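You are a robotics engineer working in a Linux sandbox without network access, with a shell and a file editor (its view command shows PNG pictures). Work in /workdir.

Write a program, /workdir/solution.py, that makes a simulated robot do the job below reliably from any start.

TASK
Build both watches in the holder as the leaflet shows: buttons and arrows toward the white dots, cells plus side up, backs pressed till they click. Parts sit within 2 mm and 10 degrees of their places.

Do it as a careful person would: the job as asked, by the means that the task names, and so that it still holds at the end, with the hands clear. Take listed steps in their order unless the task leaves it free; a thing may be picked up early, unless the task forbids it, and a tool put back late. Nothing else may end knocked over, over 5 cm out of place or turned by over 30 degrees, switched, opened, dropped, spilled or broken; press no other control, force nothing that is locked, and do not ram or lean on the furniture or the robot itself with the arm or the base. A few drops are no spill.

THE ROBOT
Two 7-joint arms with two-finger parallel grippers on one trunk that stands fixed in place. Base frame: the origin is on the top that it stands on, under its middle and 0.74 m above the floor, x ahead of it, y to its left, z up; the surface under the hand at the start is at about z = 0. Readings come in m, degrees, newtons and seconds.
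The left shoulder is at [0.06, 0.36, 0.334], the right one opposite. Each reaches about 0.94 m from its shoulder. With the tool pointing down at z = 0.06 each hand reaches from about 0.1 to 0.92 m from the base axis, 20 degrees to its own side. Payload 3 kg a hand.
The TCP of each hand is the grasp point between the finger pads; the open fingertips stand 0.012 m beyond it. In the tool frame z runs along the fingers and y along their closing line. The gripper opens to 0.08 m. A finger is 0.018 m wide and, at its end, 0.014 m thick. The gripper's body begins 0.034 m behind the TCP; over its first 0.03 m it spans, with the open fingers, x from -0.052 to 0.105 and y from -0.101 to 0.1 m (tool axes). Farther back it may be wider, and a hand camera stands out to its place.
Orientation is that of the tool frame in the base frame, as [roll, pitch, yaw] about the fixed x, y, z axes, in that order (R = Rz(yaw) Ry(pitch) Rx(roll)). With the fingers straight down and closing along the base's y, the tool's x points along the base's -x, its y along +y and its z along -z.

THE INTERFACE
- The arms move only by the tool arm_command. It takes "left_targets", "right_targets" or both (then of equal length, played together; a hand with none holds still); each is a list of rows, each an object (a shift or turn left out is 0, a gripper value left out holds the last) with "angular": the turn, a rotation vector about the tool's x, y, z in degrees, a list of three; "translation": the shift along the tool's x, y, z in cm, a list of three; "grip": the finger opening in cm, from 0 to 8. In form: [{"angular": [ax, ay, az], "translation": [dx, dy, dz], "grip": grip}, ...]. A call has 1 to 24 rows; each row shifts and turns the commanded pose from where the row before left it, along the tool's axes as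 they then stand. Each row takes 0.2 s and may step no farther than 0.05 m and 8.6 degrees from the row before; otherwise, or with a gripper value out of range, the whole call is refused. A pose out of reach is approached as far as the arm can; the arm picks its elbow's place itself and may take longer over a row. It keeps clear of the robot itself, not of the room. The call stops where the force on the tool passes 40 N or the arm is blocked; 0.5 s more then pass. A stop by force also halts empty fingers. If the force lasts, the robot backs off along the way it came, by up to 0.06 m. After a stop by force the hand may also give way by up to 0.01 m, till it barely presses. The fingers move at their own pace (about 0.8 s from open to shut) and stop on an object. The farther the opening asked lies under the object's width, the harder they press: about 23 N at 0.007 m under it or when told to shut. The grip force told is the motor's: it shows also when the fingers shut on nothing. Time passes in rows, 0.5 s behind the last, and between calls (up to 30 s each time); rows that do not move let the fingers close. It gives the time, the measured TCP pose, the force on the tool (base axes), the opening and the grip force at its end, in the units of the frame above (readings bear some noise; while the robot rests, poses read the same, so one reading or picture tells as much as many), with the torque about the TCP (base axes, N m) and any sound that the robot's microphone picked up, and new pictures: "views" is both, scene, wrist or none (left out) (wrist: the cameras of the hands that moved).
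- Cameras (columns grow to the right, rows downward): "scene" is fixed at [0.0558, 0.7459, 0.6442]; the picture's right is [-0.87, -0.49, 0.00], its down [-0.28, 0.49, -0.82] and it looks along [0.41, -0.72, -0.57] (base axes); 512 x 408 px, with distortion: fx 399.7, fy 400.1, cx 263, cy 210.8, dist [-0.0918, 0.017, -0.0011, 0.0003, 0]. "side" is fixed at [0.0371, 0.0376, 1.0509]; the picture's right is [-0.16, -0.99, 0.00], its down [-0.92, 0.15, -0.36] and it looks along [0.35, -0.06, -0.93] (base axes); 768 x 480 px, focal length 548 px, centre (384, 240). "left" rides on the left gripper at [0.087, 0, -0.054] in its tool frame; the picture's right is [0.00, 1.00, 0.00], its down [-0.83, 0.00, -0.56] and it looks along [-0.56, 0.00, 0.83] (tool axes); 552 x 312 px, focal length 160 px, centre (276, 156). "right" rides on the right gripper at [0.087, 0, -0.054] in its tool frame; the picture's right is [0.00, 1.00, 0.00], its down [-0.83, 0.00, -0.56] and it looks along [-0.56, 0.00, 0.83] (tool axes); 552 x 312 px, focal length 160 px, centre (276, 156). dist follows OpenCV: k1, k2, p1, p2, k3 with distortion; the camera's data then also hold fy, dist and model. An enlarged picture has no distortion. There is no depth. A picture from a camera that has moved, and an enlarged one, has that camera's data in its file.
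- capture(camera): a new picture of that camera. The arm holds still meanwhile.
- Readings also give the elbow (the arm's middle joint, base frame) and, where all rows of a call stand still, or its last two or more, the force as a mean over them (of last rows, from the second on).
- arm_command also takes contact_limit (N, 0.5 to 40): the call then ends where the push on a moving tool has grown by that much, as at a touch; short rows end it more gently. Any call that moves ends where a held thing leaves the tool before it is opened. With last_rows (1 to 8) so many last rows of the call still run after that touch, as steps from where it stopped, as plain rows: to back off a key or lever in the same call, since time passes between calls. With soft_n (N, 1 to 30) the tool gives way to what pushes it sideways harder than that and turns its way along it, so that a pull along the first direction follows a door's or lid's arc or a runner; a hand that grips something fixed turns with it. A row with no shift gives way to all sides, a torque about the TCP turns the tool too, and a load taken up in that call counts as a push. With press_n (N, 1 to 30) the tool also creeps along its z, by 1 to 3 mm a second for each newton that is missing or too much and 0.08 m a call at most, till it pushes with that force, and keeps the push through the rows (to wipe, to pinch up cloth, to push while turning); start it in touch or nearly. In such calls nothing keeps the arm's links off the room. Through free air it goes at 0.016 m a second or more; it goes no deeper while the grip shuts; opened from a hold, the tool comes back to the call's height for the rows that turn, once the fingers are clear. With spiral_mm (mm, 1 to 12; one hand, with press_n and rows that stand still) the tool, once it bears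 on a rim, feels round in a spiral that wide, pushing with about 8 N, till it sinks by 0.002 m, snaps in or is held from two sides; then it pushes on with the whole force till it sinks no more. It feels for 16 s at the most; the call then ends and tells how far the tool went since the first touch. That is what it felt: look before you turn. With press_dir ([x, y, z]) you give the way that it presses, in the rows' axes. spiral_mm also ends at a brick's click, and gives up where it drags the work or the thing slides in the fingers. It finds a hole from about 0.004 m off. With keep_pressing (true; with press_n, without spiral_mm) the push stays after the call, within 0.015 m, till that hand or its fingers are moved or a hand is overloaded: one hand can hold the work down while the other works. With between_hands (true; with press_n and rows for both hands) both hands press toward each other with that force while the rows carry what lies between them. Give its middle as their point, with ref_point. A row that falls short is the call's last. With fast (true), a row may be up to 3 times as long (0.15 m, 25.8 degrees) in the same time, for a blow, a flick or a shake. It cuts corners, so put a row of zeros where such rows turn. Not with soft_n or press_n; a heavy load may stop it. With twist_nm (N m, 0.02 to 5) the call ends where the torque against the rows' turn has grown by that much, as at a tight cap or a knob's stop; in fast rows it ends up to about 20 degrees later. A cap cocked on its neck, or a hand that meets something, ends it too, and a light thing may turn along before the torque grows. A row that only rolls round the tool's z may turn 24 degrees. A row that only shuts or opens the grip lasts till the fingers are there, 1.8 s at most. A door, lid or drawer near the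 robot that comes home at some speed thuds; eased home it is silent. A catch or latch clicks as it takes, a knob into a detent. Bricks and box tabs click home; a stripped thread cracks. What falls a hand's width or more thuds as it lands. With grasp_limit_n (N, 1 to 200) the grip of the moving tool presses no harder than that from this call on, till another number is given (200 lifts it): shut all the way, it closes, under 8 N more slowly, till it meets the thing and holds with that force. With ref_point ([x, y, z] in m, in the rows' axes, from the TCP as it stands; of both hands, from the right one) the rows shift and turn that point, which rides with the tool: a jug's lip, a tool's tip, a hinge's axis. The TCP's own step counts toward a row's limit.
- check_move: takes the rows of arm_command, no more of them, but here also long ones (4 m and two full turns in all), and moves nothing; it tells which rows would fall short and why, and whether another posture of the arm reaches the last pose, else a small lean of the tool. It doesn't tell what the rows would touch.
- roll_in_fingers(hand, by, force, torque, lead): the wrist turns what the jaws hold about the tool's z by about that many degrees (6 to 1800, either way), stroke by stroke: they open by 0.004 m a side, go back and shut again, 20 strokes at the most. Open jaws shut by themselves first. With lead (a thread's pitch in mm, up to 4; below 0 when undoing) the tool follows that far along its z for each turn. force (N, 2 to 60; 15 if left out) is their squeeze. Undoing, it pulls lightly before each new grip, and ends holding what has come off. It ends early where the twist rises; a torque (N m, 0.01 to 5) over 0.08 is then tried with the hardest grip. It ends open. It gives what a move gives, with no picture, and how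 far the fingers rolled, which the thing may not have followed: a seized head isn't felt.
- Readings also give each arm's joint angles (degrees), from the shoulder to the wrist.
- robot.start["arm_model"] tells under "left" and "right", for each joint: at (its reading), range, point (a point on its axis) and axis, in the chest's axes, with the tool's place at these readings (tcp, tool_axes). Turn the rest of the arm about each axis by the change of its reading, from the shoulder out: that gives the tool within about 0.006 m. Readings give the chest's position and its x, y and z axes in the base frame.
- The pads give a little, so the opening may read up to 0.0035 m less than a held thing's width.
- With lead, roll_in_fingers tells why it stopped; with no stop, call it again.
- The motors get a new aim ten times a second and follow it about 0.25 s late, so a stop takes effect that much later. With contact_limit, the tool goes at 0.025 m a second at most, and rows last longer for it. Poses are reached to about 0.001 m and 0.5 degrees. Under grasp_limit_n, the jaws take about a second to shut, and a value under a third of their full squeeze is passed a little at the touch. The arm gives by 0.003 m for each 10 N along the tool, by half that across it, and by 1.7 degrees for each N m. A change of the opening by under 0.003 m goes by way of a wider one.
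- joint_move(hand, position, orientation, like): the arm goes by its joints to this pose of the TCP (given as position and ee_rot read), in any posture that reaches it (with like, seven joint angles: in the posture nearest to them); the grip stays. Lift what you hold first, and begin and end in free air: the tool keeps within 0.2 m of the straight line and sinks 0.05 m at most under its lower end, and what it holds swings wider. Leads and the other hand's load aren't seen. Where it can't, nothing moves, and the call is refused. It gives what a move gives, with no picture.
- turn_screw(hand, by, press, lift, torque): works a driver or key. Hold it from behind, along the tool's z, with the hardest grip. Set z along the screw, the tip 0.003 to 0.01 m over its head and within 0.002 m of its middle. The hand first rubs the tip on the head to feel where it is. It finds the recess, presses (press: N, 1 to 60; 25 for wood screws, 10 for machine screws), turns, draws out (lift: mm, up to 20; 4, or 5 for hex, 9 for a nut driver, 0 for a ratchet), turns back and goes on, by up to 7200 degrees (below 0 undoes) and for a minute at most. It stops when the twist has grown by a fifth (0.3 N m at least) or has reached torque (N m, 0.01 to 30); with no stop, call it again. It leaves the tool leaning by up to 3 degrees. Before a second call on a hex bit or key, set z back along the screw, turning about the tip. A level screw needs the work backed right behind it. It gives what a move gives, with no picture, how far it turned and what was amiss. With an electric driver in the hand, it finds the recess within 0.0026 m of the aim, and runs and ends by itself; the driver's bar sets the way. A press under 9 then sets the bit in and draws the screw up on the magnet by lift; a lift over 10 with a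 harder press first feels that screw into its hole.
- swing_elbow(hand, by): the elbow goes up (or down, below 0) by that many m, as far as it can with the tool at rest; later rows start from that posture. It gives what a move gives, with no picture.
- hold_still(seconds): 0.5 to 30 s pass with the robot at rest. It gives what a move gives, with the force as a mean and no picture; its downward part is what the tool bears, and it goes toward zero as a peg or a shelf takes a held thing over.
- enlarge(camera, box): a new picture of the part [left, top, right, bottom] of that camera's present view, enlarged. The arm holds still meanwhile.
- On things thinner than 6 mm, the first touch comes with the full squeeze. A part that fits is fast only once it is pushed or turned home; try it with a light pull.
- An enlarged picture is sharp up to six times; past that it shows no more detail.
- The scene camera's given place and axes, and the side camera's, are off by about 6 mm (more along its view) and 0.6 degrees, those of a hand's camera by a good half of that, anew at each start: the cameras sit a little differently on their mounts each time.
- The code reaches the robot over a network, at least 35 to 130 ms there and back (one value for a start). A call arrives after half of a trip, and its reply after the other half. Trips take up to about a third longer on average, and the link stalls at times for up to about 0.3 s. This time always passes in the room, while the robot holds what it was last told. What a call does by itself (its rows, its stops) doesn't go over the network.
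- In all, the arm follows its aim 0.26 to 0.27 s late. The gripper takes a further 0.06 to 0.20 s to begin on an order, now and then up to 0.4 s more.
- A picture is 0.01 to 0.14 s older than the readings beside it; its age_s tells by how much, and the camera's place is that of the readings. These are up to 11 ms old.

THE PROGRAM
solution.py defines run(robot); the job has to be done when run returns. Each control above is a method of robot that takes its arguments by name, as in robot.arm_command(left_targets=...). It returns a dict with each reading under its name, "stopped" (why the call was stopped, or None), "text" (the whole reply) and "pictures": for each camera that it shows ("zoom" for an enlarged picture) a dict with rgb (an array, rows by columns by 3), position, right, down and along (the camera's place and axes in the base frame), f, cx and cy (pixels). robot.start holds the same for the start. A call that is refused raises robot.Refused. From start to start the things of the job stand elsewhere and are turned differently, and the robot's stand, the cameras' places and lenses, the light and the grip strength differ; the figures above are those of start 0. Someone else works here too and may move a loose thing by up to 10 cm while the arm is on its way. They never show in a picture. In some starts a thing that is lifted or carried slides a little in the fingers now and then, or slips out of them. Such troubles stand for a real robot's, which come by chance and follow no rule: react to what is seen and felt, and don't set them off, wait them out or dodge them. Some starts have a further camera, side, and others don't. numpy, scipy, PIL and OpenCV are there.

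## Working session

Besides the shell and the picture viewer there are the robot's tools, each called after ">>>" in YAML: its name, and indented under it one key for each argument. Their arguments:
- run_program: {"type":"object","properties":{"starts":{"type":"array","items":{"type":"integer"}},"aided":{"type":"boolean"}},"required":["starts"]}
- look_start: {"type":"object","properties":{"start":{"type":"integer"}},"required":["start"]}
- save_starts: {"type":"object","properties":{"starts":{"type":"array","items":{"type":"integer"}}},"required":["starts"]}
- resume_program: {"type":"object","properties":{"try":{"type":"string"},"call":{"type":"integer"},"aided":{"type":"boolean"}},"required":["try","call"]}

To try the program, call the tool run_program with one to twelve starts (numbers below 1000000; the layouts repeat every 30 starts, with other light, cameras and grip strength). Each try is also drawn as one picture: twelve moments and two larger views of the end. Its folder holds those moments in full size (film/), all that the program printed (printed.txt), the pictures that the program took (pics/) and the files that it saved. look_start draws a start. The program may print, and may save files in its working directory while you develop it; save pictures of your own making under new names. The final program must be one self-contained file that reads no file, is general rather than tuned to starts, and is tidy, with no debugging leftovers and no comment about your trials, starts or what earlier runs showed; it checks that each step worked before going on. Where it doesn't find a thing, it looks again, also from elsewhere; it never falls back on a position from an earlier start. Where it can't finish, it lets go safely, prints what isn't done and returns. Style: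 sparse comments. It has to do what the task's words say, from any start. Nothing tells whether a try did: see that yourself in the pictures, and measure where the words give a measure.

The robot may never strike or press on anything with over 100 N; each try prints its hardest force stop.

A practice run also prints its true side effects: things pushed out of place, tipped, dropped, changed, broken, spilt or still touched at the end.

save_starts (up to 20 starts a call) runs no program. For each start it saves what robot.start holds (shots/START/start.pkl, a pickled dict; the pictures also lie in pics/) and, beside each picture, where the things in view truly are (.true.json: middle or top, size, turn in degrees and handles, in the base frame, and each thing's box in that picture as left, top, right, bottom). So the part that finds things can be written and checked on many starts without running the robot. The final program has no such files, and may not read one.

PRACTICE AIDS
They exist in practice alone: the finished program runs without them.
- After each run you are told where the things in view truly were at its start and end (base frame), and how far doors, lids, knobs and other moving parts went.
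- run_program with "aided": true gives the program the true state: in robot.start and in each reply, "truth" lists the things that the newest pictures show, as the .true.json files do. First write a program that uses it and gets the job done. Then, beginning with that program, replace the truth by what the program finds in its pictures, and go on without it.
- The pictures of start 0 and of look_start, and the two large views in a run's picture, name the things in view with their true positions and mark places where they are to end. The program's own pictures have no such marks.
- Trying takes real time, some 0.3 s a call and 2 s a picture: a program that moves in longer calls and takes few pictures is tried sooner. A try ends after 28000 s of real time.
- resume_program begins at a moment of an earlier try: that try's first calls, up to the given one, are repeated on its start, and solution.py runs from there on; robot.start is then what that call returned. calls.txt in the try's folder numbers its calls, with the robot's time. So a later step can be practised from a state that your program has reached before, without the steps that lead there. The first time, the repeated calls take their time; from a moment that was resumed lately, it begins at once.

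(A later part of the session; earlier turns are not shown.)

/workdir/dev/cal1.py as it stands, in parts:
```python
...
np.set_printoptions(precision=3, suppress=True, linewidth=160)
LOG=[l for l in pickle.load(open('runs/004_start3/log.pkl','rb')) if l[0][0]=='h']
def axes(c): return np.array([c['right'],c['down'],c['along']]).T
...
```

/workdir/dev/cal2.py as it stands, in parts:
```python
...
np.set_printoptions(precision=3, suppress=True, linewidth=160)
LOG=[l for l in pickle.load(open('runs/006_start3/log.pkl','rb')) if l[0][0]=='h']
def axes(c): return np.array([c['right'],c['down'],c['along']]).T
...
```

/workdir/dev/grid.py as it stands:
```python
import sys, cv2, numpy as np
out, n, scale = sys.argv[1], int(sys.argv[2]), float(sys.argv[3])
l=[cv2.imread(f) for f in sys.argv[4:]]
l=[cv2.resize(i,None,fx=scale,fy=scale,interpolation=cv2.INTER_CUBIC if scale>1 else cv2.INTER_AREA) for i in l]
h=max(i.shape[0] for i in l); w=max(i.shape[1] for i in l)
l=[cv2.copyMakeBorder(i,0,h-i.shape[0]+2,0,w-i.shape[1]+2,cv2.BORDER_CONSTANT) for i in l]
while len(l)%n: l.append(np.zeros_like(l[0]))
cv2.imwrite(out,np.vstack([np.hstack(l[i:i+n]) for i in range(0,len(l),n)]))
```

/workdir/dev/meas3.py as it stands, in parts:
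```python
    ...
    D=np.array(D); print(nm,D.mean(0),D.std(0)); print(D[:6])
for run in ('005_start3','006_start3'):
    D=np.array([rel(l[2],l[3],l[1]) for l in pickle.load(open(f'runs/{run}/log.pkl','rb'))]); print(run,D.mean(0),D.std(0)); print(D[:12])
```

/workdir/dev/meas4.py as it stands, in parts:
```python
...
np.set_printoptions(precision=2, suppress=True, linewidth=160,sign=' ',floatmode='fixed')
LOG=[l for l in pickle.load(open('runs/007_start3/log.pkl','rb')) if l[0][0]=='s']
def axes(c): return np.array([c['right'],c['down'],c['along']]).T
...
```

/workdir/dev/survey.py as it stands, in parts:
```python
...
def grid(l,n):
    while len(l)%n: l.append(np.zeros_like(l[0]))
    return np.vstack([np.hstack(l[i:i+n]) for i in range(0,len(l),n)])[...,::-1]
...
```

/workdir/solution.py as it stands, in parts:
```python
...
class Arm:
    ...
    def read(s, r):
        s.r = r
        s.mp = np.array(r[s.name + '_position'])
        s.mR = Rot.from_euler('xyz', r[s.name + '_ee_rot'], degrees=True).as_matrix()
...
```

View /workdir/view/a.png

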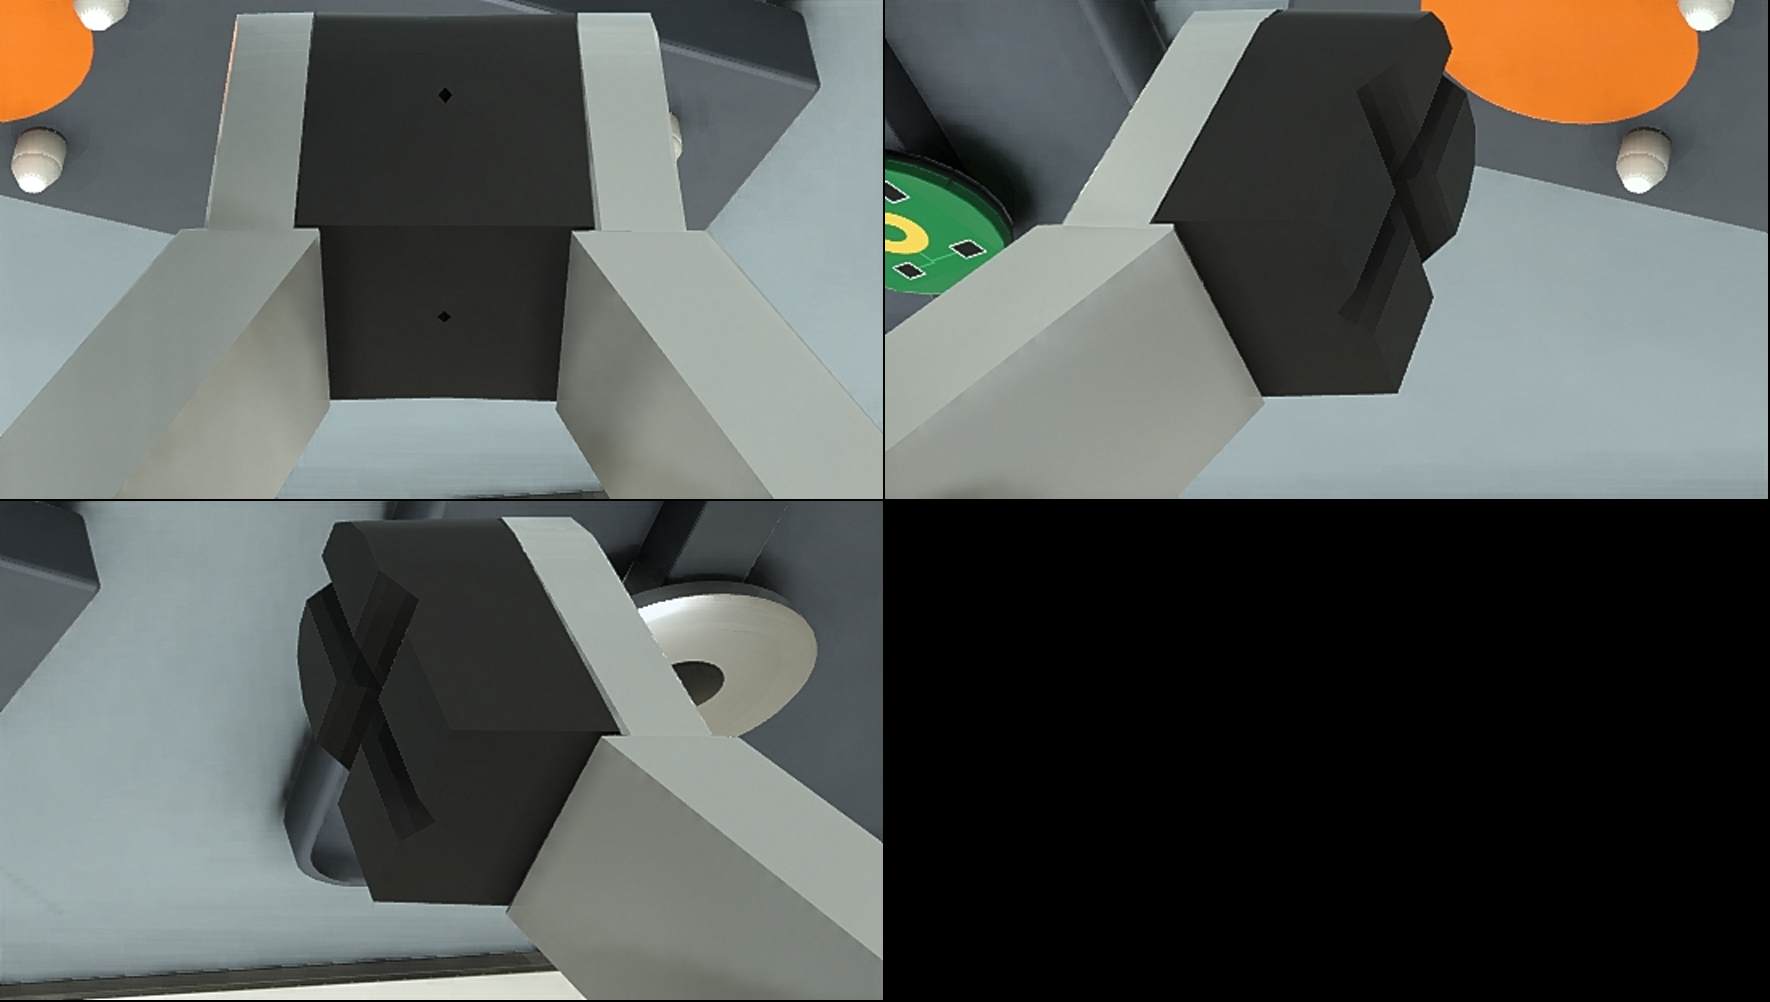

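```bash
cd /workdir
mkdir -p dev/src; cat > dev/src/a_vision.py <<'E'
"""Builds two watches in the twin holder, guided by the hand cameras."""
import cv2
import numpy as np
from scipy.ndimage import gaussian_filter1d, map_coordinates
from scipy.optimize import least_squares
from scipy.spatial.transform import Rotation

MM = 0.001
DEG = np.pi / 180
UP = np.array([0.0, 0.0, 1.0])


# ---------------------------------------------------------------- poses

class Pose:
    def __init__(self, p=(0, 0, 0), R=None):
        self.p = np.array(p, float)
        self.R = np.eye(3) if R is None else np.array(R, float)

    def __matmul__(self, other):
        return Pose(self(other.p), self.R @ other.R)

    def __call__(self, points):
        return np.asarray(points) @ self.R.T + self.p

    def inv(self):
        return Pose(-self.R.T @ self.p, self.R.T)

    def shifted(self, by):
        return Pose(self.p + by, self.R)

    def nudged(self, x):
        return Pose(self.p + x[:3], turn(x[3:]) @ self.R)

    @property
    def yaw(self):
        return np.arctan2(self.R[1, 0], self.R[0, 0])

    @property
    def tilt(self):
        return np.arccos(min(1.0, abs(self.R[2, 2])))


def turn(vector):
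    return Rotation.from_rotvec(vector).as_matrix()


def rotvec(R):
    return Rotation.from_matrix(R).as_rotvec()


def level(p, yaw=0.0):
    return Pose(p, turn(UP * yaw))


def wrap(angle):
    return (angle + np.pi) % (2 * np.pi) - np.pi


def norm(v):
    return np.linalg.norm(v, axis=-1)


def unit(v):
    return v / (norm(v)[..., None] + 1e-12)


def heading(angle):
    return np.stack([np.cos(angle), np.sin(angle), 0 * angle], -1)


# ---------------------------------------------------------------- part models (mm, z up from the foot)

def circle(r, z, x=0.0, tag=0):
    a = np.linspace(0, 2 * np.pi, max(16, int(4 * r)), endpoint=False)
    return edge_rows(r * heading(a) + [x, 0, z], heading(a + np.pi / 2), 0, tag)


def line(a, b, radius=0.0, tag=0):
    """A straight edge; with a radius, a rounded one that shows as an outline."""
    a, b = np.array(a, float), np.array(b, float)
    n = max(2, int(norm(b - a) / 1.2))
    points = a + (np.arange(n)[:, None] + 0.5) / n * (b - a)
    return np.vstack([edge_rows(points, unit(b - a) + 0 * points, r, tag) for r in {radius, -radius}])


def polygon(corners, z, tag=0):
    return np.vstack([line((*a, z), (*b, z), tag=tag) for a, b in zip(corners, corners[1:] + corners[:1])])


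def edge_rows(points, tangents, radius, tag):
    return np.c_[points * MM, tangents, np.full(len(points), radius * MM), np.full(len(points), tag)]


def in_profile(P, heights, outer, inner=None):
    r, z = np.hypot(P[..., 0], P[..., 1]), P[..., 2]
    inside = (z > heights[0] + 0.08) & (z < heights[-1] - 0.08) & (r < np.interp(z, heights, outer) - 0.08)
    return inside if inner is None else inside & (r > np.interp(z, heights, inner) + 0.08)


def in_box(P, middle, half, rounding=0.1):
    return norm(np.maximum(abs(P - middle) - half, 0)) < rounding - 0.03


class Model:
    def __init__(self, edges, solid, radius=0.0, height=0.0):
        rows = np.vstack(edges)
        self.points, self.tangents, self.rounding, self.tags = rows[:, :3], rows[:, 3:6], rows[:, 6], rows[:, 7]
        self.solid = lambda P: solid(P / MM)
        self.radius, self.height = radius * MM, height * MM


TURNING, TELLING = 1, 2  # edges that show the turn; edges that tell it from half a turn more


def shell_model():
    edges = [circle(23, 14), circle(20.2, 14), circle(19, 2), line((16.3, -8, 4.8), (16.3, 8, 4.8), tag=TELLING),
             line((23.3, 0, 6.6), (26, 0, 6.6), 2.7, TELLING)]
    a = np.linspace(0, 2 * np.pi, 12, endpoint=False)
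    edges.append(edge_rows(np.c_[26 + 0 * a, 2.3 * np.cos(a), 6.6 + 2.3 * np.sin(a)],
                           np.c_[0 * a, -np.sin(a), np.cos(a)], 0, TELLING))
    for side in (-1, 1):
        edges.append(line((-10, 26 * side, 4.8), (10, 26 * side, 4.8), 0.7, TURNING))
        for x in (-12.1, -11.1, 11.1, 12.1):
            edges += [line((x, 21 * side, z), (x, 27.5 * side, z), 1, TURNING) for z in (3, 6.6)]
            edges.append(line((x, 27.5 * side, 3), (x, 27.5 * side, 6.6), 1, TURNING))

    def solid(P):
        return (in_profile(P, [0, 2, 2.01, 8, 14], [23] * 5, [-1, -1, 19, 19, 20.2])
                | in_box(abs(P), (11.6, 24, 4.8), (0.5, 3.5, 1.8), 0.95) & (P[..., 2] > 0))
    return Model(edges, solid, 23, 14)


def board_model():
    edges = [circle(6, 4), circle(2.5, 4), polygon([(12.5, 0), (7.5, 3.5), (7.5, -3.5)], 4, TELLING),
             line((16.2, -8.5, 4), (16.2, 8.5, 4), tag=TURNING)]
    rim = circle(18.3, 4)
    edges.append(rim[rim[:, 0] < 15.5 * MM])
    for x0, x1, y0, y1 in CHIPS:
        edges.append(polygon([(x0, y0), (x1, y0), (x1, y1), (x0, y1)], 4, TURNING))
    return Model(edges, lambda P: in_profile(P, [0, 4], [18.2, 18.2]) & (P[..., 0] < 16), 18.5, 4)


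def holder_model():
    edges = [polygon([(84.7, 37.7), (-84.7, 37.7), (-84.7, -37.7), (84.7, -37.7)], 17.8)[::3]]
    for x in (-45, 45):
        edges += [circle(20.95, 18, x), circle(3, 18, x + 35)]
    return Model(edges, lambda P: P[..., 2] < 17)


CHIPS = [(4, 8, 8, 12), (-10.5, -6, 7, 10.5), (-11, -7, -11, -6), (2, 8, -11, -8)]
SHELL, BOARD, HOLDER = shell_model(), board_model(), holder_model()
RING = Model([circle(18.5, 4.1), circle(17.6, 5), circle(13.5, 5), circle(12.7, 4.1), circle(18.5, 0.3), circle(12.7, 0.3)],
             lambda P: in_profile(P, [0, 4.1, 5], [18.5, 18.5, 17.6], [12.7, 12.7, 13.5]), 18.5, 5)
CELL = Model([circle(12.25, 4.3), circle(11.5, 5), circle(12.25, 0.5)],
             lambda P: in_profile(P, [0, 4.3, 5], [12.25, 12.25, 11.5]), 12.25, 5)
BACK = Model([circle(22, 4), circle(22, 1.3), circle(7, 6)],
             lambda P: in_profile(P, [1.3, 4, 5.5], [22, 22, 7]), 22, 6)


# ---------------------------------------------------------------- pictures

class Shot:
    """A picture with its camera's pose (x right, y down, z along the view) and what may hide things in it."""

    def __init__(self, picture, camera, screens=()):
        self.rgb = picture['rgb'].astype(np.float32)
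        self.f, self.centre = picture['f'], np.array([picture['cx'], picture['cy']]) - 0.5
        self.camera, self.screens = camera, list(screens)
        self.size = np.array(self.rgb.shape[1::-1])

    def project(self, P):
        d = (P - self.camera.p) @ self.camera.R
        return self.centre + self.f * d[..., :2] / np.maximum(d[..., 2:], 1e-3)

    def shows(self, uv, margin=3):
        return ((uv > margin) & (uv < self.size - 1 - margin)).all(-1)

    def sample(self, uv):
        uv = np.float32(uv)
        flat = uv.reshape(len(uv), -1, 2)
        found = cv2.remap(self.rgb, flat, None, cv2.INTER_LINEAR, borderMode=cv2.BORDER_REPLICATE)
        return found.reshape(*uv.shape[:-1], 3)

    def scale(self, P):
        return self.f / ((P - self.camera.p) @ self.camera.R[:, 2])

    def clear(self, P, screens=()):
        """Which points have a free line of sight."""
        reach = np.r_[0, 0.2, 0.4, 0.7, np.arange(1, 8, 0.5), np.arange(8, 90, 1.5)] * MM
        rays = P[:, None] + reach[:, None] * unit(self.camera.p - P)[:, None]
        free = self.shows(self.project(P))
        for solid, pose in [*screens, *self.screens]:
            free &= ~solid(pose.inv()(rays)).any(1)
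        return free

    def edges(self, model, pose):
        """The model's visible edge points in its own frame, their normals in the picture, and their tags."""
        eye = pose.inv()(self.camera.p)
        points = model.points + model.rounding[:, None] * unit(np.cross(model.tangents, eye - model.points))
        seen = self.clear(pose(points), [(model.solid, pose)])
        points = points[seen]
        along = unit(self.project(pose(points + 0.1 * MM * model.tangents[seen])) - self.project(pose(points)))
        return points, along[:, ::-1] * [1, -1], model.tags[seen]

    def match(self, uv, normals, width):
        """For each point, the offset along its normal to the likeliest edge, and that edge's contrast."""
        s = np.arange(-2 * width - 4, 2 * width + 4.1) / 2
        line_ = uv[:, None] + s[:, None] * normals[:, None]
        aside = normals[:, None, ::-1] * [1, -1]
        profile = sum(self.sample(line_ + k * aside) for k in (-2, -1, 0, 1, 2)) / 5
        g = 2 * norm(gaussian_filter1d(profile, 1.4, axis=1, order=1))
        mid = g[:, 1:-1]
        peak = (mid >= g[:, :-2]) & (mid > g[:, 2:]) & (abs(s[1:-1]) <= width)
        merit = peak * np.sqrt(np.minimum(mid, 30)) * np.exp(-(s[1:-1] / width) ** 2)
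        k, i = merit.argmax(1) + 1, np.arange(len(uv))
        a, b, c = g[i, k - 1], g[i, k], g[i, k + 1]
        return s[k] + np.clip((a - c) / (a - 2 * b + c - 1e-9), -1, 1) / 4, b * (merit.max(1) > 0)

    def edge_maps(self, blur):
        """How edge-like each pixel is, for each of twelve directions of the normal."""
        smooth = cv2.GaussianBlur(self.rgb, (0, 0), blur)
        gy, gx = np.gradient(smooth, axis=(0, 1))
        xx, xy, yy = (gx * gx).sum(2), (gx * gy).sum(2), (gy * gy).sum(2)
        g = np.array([np.sqrt(np.maximum(c * c * xx + 2 * c * s * xy + s * s * yy, 0))
                      for c, s, _ in np.float32(heading(np.arange(12) * np.pi / 12))]) * blur
        g = g / (g + 4)
        return g - np.roll(g, 6, 0)


def edge_score(shot, maps, P, normals):
    uv = np.rint(shot.project(P)).astype(int)
    inside = shot.shows(uv, 0)
    uv = np.clip(uv, 0, shot.size - 1)
    k = np.rint(np.arctan2(normals[..., 1], normals[..., 0]) * 12 / np.pi).astype(int) % 12
    return (maps[k, uv[..., 1], uv[..., 0]] * inside).mean(-1)


def slide(shot, model, pose, span, round_only=False):
    """The level shift within span that best lays the model's edges on the picture's."""
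    for reach, step in ((span, 0.5 * MM), (0.75 * MM, 0.15 * MM)):
        points, normals, tags = shot.edges(model, pose)
        keep = (tags == 0) | (not round_only)
        if keep.sum() < 10:
            break
        maps = shot.edge_maps(max(1.0, 0.6 * step * shot.scale(pose.p)))
        g = np.arange(-reach, reach + step / 2, step)
        shifts = np.stack(np.meshgrid(g, g, [0]), -1).reshape(-1, 3)
        score = edge_score(shot, maps, pose(points[keep]) + shifts[:, None], normals[keep])
        pose = pose.shifted(shifts[score.argmax()])
    return pose


def spin(shot, model, pose):
    """The turn about the part's own axis that best explains the picture."""
    maps = shot.edge_maps(max(1.0, 0.3 * MM * shot.scale(pose.p)))
    marks = Model([np.c_[model.points, model.tangents, model.rounding, model.tags][model.tags > 0]], None)
    marks.solid = model.solid

    def score(angle):
        turned = pose @ level((0, 0, 0), angle)
        points, normals, _ = shot.edges(marks, turned)
        return edge_score(shot, maps, turned(points), normals) if len(points) > 8 else -1
    return pose @ level((0, 0, 0), max(np.arange(0, 360, 2) * DEG, key=score))


def fit(shots, model, pose, slack, widths=(0.6, 0.4, 0.25, 0.25)):
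    """Refines a pose on the edges; slack is its prior spread (3 shifts, 3 turns). Also gives the share of edges met."""
    start, x, slack = pose, np.zeros(6), np.array(slack)
    for width in widths:
        found = []
        for shot in shots:
            points, normals, _ = shot.edges(model, pose)
            if len(points):
                uv, scale = shot.project(pose(points)), shot.scale(pose.p)
                offset, contrast = shot.match(uv, normals, max(2, round(width * MM * scale)))
                found.append((shot, points, normals, uv + offset[:, None] * normals, contrast, scale))
        if sum(len(f[1]) for f in found) < 20:
            return start, 0.0

        def misses(x):
            moved = start.nudged(x * slack)
            return np.concatenate([((s.project(moved(P)) - uv) * n).sum(1) for s, P, n, uv, _, _ in found])
        contrast = np.concatenate([f[4] for f in found])
        weight = np.minimum(contrast / 8, 1)
        for _ in range(4):
            miss = misses(x)
            J = np.stack([(misses(x + 1e-3 * e) - miss) / 1e-3 for e in np.eye(6)], 1)
            w = weight / (1 + (miss / (2.5 * width)) ** 2) / 4
            x = x - np.linalg.solve(J.T @ (w[:, None] * J) + np.eye(6), J.T @ (w * miss) + x)
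        pose = start.nudged(x * slack)
    return pose, float(np.mean((abs(misses(x)) < 1.2) & (contrast > 2)))
E
cat > dev/dv.py <<'E'
import sys,pickle,glob
exec(open('/workdir/dev/src/a_vision.py').read())
np.set_printoptions(precision=2, suppress=True, linewidth=170)
NOM=np.array([[0,1,0],[-.8268,0,-.5625],[-.5625,0,.8268]]).T; NOM=Rotation.from_matrix(NOM).as_matrix()
def toolpose(l):
    tag,nm,z,r,_=l
    A=Rotation.from_matrix(np.array([z['right'],z['down'],z['along']]).T).as_matrix()
    return Pose(r[nm+'_position'],A@NOM.T)
def mk(l,mount): return Shot(l[2],toolpose(l)@mount)
def overlay(shot,items,k=2):
    im=cv2.resize(shot.rgb,None,fx=k,fy=k,interpolation=cv2.INTER_CUBIC).clip(0,255).astype(np.uint8)
    for model,pose in items:
        P,n,t=shot.edges(model,pose)
        for q in shot.project(pose(P)): cv2.circle(im,tuple(np.rint(((q+.5)*k-.5)*16).astype(int)),14,(255,0,255),-1,cv2.LINE_AA,4)
    return im
def save(ims,n,fn='/workdir/view/a.png'):
    ims=[np.uint8(np.clip(i,0,255)) for i in ims]
    while len(ims)%n: ims.append(np.zeros_like(ims[0]))
    cv2.imwrite(fn,np.vstack([np.hstack(ims[i:i+n]) for i in range(0,len(ims),n)])[...,::-1])
def load(run): return {l[0]:l for l in pickle.load(open(f'/workdir/runs/{run}/log.pkl','rb'))}
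def show(p): return f'{p.p*1000} yaw {p.yaw/DEG:.2f} tilt {p.R[:2,2]/DEG}'
E
cat > dev/cal4.py <<'E'
exec(open('/workdir/dev/dv.py').read())
def cal(L,mount,H,fixz=None):
    for w in (8,4,2,2):
        F=[]
        for l in L:
            s=mk(l,mount); P,n,_=s.edges(HOLDER,H); keep=abs(P[:,2]-.018)<1e-5; P,n=P[keep],n[keep]
            uv=s.project(H(P)); o,c=s.match(uv,n,w); F.append((l,s,P,n,uv+o[:,None]*n,c))
        def res(x):
            m=mount.nudged(x[:6]); h=H.nudged(np.r_[x[6:9],0,0,x[9]]); out=[]
            for l,s,P,n,uv,c in F:
                s.camera=toolpose(l)@m; out.append(((s.project(h(P))-uv)*n).sum(1)*(c>3))
            return np.concatenate(out+[[(h.p[2]-fixz)*1e5 if fixz is not None else 0]])
        r=least_squares(res,np.zeros(10),loss='soft_l1',f_scale=.4,x_scale=.001); x=r.x
        mount,H=mount.nudged(x[:6]),H.nudged(np.r_[x[6:9],0,0,x[9]])
    print('mount',mount.p*1000,rotvec(mount.R@NOM.T)/DEG,'H',show(H),np.median(abs(r.fun)))
    return mount,H
R=[l for k,l in load('004_start3').items() if k[0]=='h']; Lf=[l for k,l in load('006_start3').items() if k[0]=='h']
mr,H=cal(R,Pose(np.array([.0865,0,-.0532])+NOM@[-.0005,.0009,.0047],NOM@turn([0,0,-.41*DEG])),level([.3683,.0173,0],-111*DEG))
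ml,Hl=cal(Lf,Pose(np.array([.0867,0,-.0539+.00075])+NOM@[.0001,.004,-.0021],NOM),level([.3678,.0175,0.0004],-111.45*DEG),.0004)
T=load('007_start3')
for k in ('s00','s04','s19','s26','t07','t10'):
    p,q=fit([mk(T[k],ml)],HOLDER,Hl,[.003]*3+[1e-4,1e-4,.01]); print(k,show(p),q)
pickle.dump(((mr.p,mr.R),(ml.p,ml.R)),open('/workdir/dev/mount3.pkl','wb'))
s=mk(Lf[1],ml); V=load('005_start3'); b=mk(V['board_0_top'],mr)
p=slide(b,BOARD,level([.406,-.15,.012],-65*DEG),.003,True); p,q=fit([b],BOARD,p,[.002]*3+[.001,.001,1e-4]); print(show(p),q)
g=np.arange(-.02,.02,.00005); X,Y=np.meshgrid(g,g); im=b.sample(b.project(p(np.stack([X,-Y,0*X+.004],-1))))
im[::100,::4]=255; im[::4,::100]=255
g=np.arange(0,.1,.000125); X,Y=np.meshgrid(g,g-.05); s=mk(R[8],mr); im2=s.sample(s.project(H(np.stack([X,-Y,0*X+.018],-1)))); im2[::80,::4]=255; im2[::4,::80]=255
save([im,im2],2)
E
python3 dev/cal4.py
```

```text
mount [ 83.69  -0.43 -50.32] [ 0.27 -0.03 -0.32] H [368.31  17.12   0.16] yaw -111.05 tilt [0. 0.] 0.1605815740435113
mount [ 84.61   0.49 -56.93] [ 0.3  -0.08  0.23] H [368.21  17.23   0.4 ] yaw -111.60 tilt [0. 0.] 0.1618133382703772
s00 [368.86  16.95  -0.06] yaw -111.69 tilt [ 0. -0.] 0.775
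s04 [368.93  16.76   0.01] yaw -111.69 tilt [ 0. -0.] 0.7416666666666667
s19 [368.76  17.05   0.08] yaw -111.65 tilt [ 0. -0.] 0.7723577235772358
s26 [368.79  16.79   0.11] yaw -111.70 tilt [ 0. -0.] 0.7583333333333333
t07 [368.65  16.59   0.49] yaw -111.68 tilt [ 0. -0.] 0.5636363636363636
t10 [368.47  16.94   0.56] yaw -111.64 tilt [-0.  0.] 0.5833333333333334
[ 406.07 -150.77   12.01] yaw -65.00 tilt [-0.  0.] 0.8770949720670391
```

View /workdir/view/a.png

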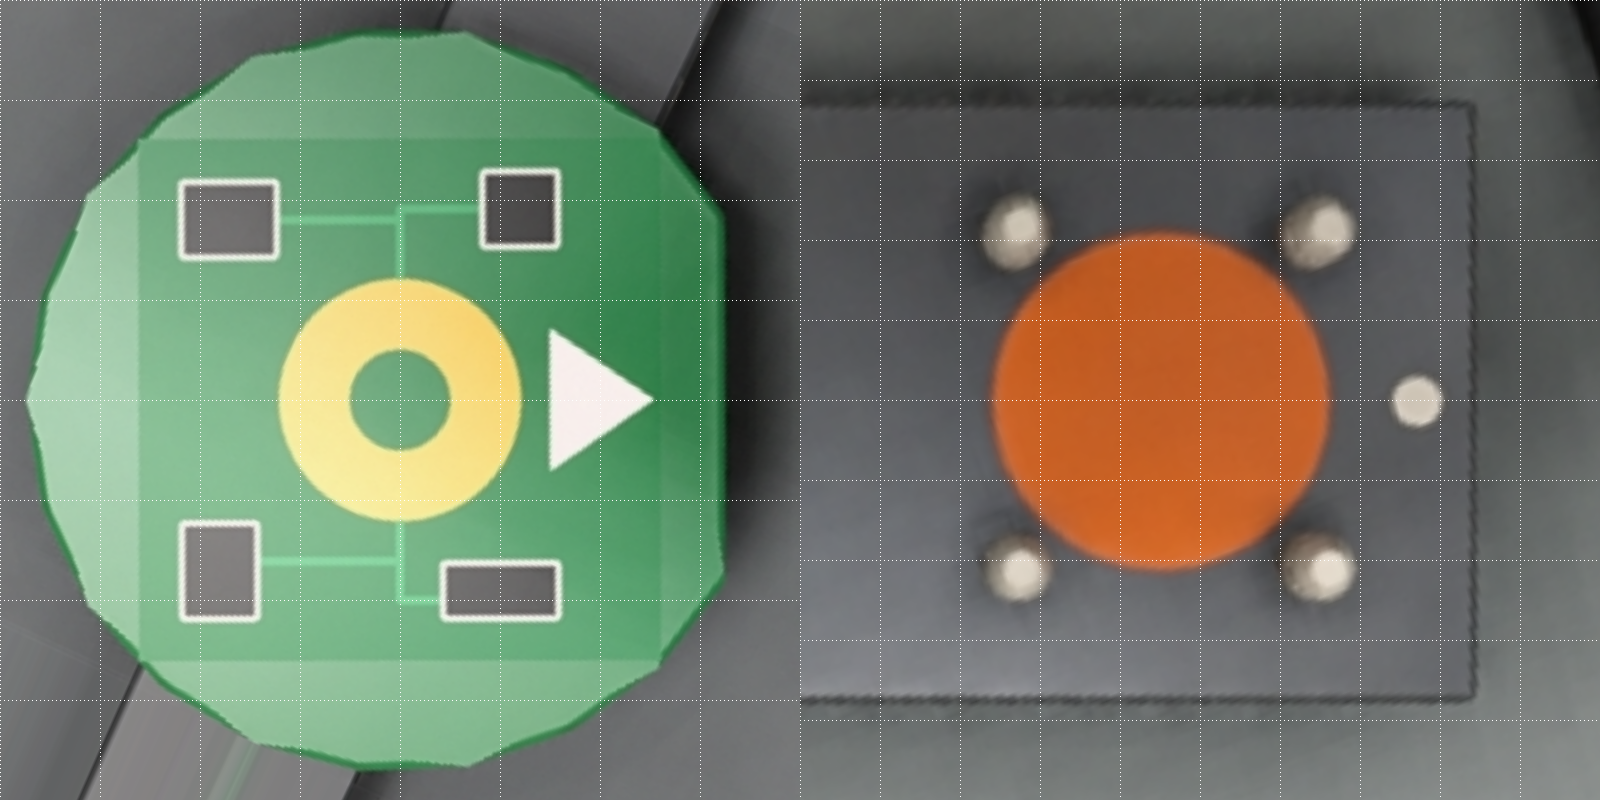

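```bash
cd /workdir; python3 - <<'E'
s=open('dev/src/a_vision.py').read()
a=s.index('def board_model'); b=s.index('SHELL, BOARD, HOLDER')
s=s[:a]+'''def board_model():
    outline = [tuple(p[:2]) for p in 18.5 * heading(np.linspace(29.5, 330.5, 19) * DEG)]
    edges = [circle(6.04, 4), circle(2.5, 4), polygon([(12.7, 0), (7.5, 3.55), (7.5, -3.55)], 4, TURNING)]
    for x0, x1, y0, y1 in ((4, 8, 7.5, 11.5), (-11, -6, 7, 11), (-11, -7, -11, -6), (2, 8, -11, -8)):
        for d in (-0.08, 0.27):
            corners = [(x0 + d, y0 + d), (x1 - d, y0 + d), (x1 - d, y1 - d), (x0 + d, y1 - d)]
            edges.append(polygon(corners, 4, TURNING))
    edges.append(polygon(outline, 3.85))
    return Model(edges, lambda P: in_profile(P, [0, 3.9], [18.1, 18.1]) & (P[..., 0] < 16), 18.5, 4)


def holder_model():
    edges = []
    for x in (-45, 45):
        edges += [circle(21, 18, x), circle(3.05, 18, x + 32)]

    def solid(P):
        from_peg = np.hypot(abs(abs(P[..., 0]) - 45) - 18.5, abs(P[..., 1]) - 21)
        return (from_peg < 4.3) & (P[..., 2] < 26)
    return Model(edges, solid)


'''+s[b:]
open('dev/src/a_vision.py','w').write(s)
E
sed -i '/^s=mk(Lf\[1\]/,$d' dev/cal4.py; cat >> dev/cal4.py <<'E'
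def radii(s,H):
    P,n,_=s.edges(HOLDER,H); uv=s.project(H(P)); o,c=s.match(uv,n,5); out=[]
    for x,r in ((.045,.021),(-.045,.021),(-.013,.003)):
        k=(abs(np.hypot(P[:,0]-x,P[:,1])-r)<.0002)&(c>3)
        if k.sum()<12: continue
        q=uv[k]+o[k,None]*n[k]; d=np.c_[(q-s.centre)/s.f,np.ones(len(q))]@s.camera.R.T
        Q=H.inv()(s.camera.p+d*((H.p[2]+.018-s.camera.p[2])/d[:,2])[:,None])[:,:2]
        out.append(least_squares(lambda y:(norm(Q-y[:2])-y[2])*1000,[x,0,r],loss='soft_l1',f_scale=.05,x_scale=.001).x*1000)
    return out
for l in Lf[:3]: print(radii(mk(l,ml),Hl))
for k in ('s00','s04','s19','s26'): print(k,radii(mk(T[k],ml),Hl))
E
python3 dev/cal4.py
```

```text
mount [ 83.74  -0.49 -50.33] [ 0.26 -0.04 -0.35] H [368.32  17.12   0.06] yaw -111.02 tilt [0. 0.] 0.20044786174840123
mount [ 84.66   0.55 -57.03] [ 0.31 -0.08  0.25] H [368.2   17.22   0.4 ] yaw -111.62 tilt [0. 0.] 0.2002039739364037
s00 [368.67  16.96   0.4 ] yaw -111.66 tilt [-0.  0.] 1.0
s04 [368.79  16.75   0.46] yaw -111.70 tilt [-0.  0.] 1.0
s19 [368.63  17.02   0.54] yaw -111.68 tilt [-0.  0.] 1.0
s26 [368.6   16.79   0.57] yaw -111.67 tilt [-0.  0.] 1.0
t07 [368.57  16.63   0.61] yaw -111.54 tilt [-0.  0.] 0.7872340425531915
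t10 [368.52  16.98   0.51] yaw -111.52 tilt [-0.  0.] 0.776595744680851
[array([45.17, -0.01, 20.92]), array([-44.94,   0.01,  20.89]), array([-12.89,  -0.04,   2.89])]
[array([45.24,  0.14, 21.06]), array([-45.02,   0.07,  20.92]), array([-13.01,   0.06,   2.94])]
[array([45.11,  0.04, 20.99]), array([-45.17,  -0.09,  20.87]), array([-13.  ,   0.07,   2.91])]
s00 [array([45.08,  0.39, 20.94])]
s04 [array([45.22,  0.56, 20.93])]
s19 [array([45.  ,  0.38, 20.94])]
s26 [array([45.21,  0.5 , 20.96])]
```

```bash
cd /workdir; cat > dev/cal5.py <<'E'
exec(open('/workdir/dev/dv.py').read())
mr,ml=[Pose(*m) for m in pickle.load(open('/workdir/dev/mount3.pkl','rb'))]
R=load('004_start3'); L=load('007_start3')
def fm(w,c):
    e=[]
    for s in (-1,1):
        e+=[line((c[0],s*(w/2+c[1]),-4.5),(c[0],s*(w/2+c[1]),8.5)),line((6,s*(w/2+c[3]),c[2]),(-7,s*(w/2+c[3]),c[2]))]
    return Model(e,lambda P:P[...,0]>1e9)
ims=[]
for D,m,keys in ((R,mr,('f00','f40','f80')),(L,ml,('f000','f801','f80-1'))):
    c=np.array([9,7.6,-6.3,6.8,0,0]); 
    W=[D[k][3][D[k][1]+'_width']*1000 for k in keys]; print(W)
    for wd in (9,6,3,2):
        F=[]
        for k,w in zip(keys,W):
            s=Shot(D[k][2],m); M=fm(w,c); P=M.points+[0,c[4]*MM,0]; uv=s.project(P); n=unit(s.project(P+1e-4*M.tangents)-uv)[:,::-1]*[1,-1]
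            ok=s.shows(uv); o,ct=s.match(uv,n,wd); F.append((s,w,n,uv+o[:,None]*n,ok*(ct>8)))
        r=least_squares(lambda c:np.concatenate([((s.project(fm(w,c).points+[0,c[4]*MM,0])-uv)*n).sum(1)*ok for s,w,n,uv,ok in F]),c,loss='soft_l1',f_scale=.3); c=r.x
    print(c,np.median(abs(r.fun[r.fun!=0])))
    for k,w in zip(keys,W): ims.append(overlay(Shot(D[k][2],m),[(fm(w,c),Pose((0,c[4]*MM,0)))],1))
    s=Shot(D[keys[0]][2],m)
    z=np.arange(9,14,.02); P=np.stack([0*z+8.5,0*z+10,z],-1)*MM; g=norm(gaussian_filter1d(s.sample(s.project(P)),4,axis=0,order=1)); print('tip edge z at x=8.5',z[g.argmax()])
    x=np.arange(-12,-6,.02); P=np.stack([x,0*x+3,0*x+c[2]],-1)*MM; g=norm(gaussian_filter1d(s.sample(s.project(P)),4,axis=0,order=1)); print('far edge x',x[g.argmax()])
    x=np.arange(6,12,.02); P=np.stack([x,0*x+3,0*x+c[2]],-1)*MM; g=norm(gaussian_filter1d(s.sample(s.project(P)),4,axis=0,order=1)); print('near edge x',x[g.argmax()])
save(ims,3)
E
python3 dev/cal5.py
```

```text
[0.1, 40.0, 79.8]
[11.29  7.99 -7.3   6.65  0.12  0.  ] 0.11503307081037584
tip edge z at x=8.5 9.879999999999981
far edge x -8.380000000000077
near edge x 11.839999999999876
[0.0, 79.9, 79.9]
[-69.78  16.58  42.84  13.54  -0.46   0.  ] nan
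tip edge z at x=8.5 9.779999999999983
far edge x -11.800000000000004
near edge x 7.939999999999959
numpy/_core/fromnumeric.py:3860: RuntimeWarning: Mean of empty slice.
  return _methods._mean(a, axis=axis, dtype=dtype,
numpy/_core/_methods.py:144: RuntimeWarning: invalid value encountered in scalar divide
  ret = ret.dtype.type(ret / rcount)
```

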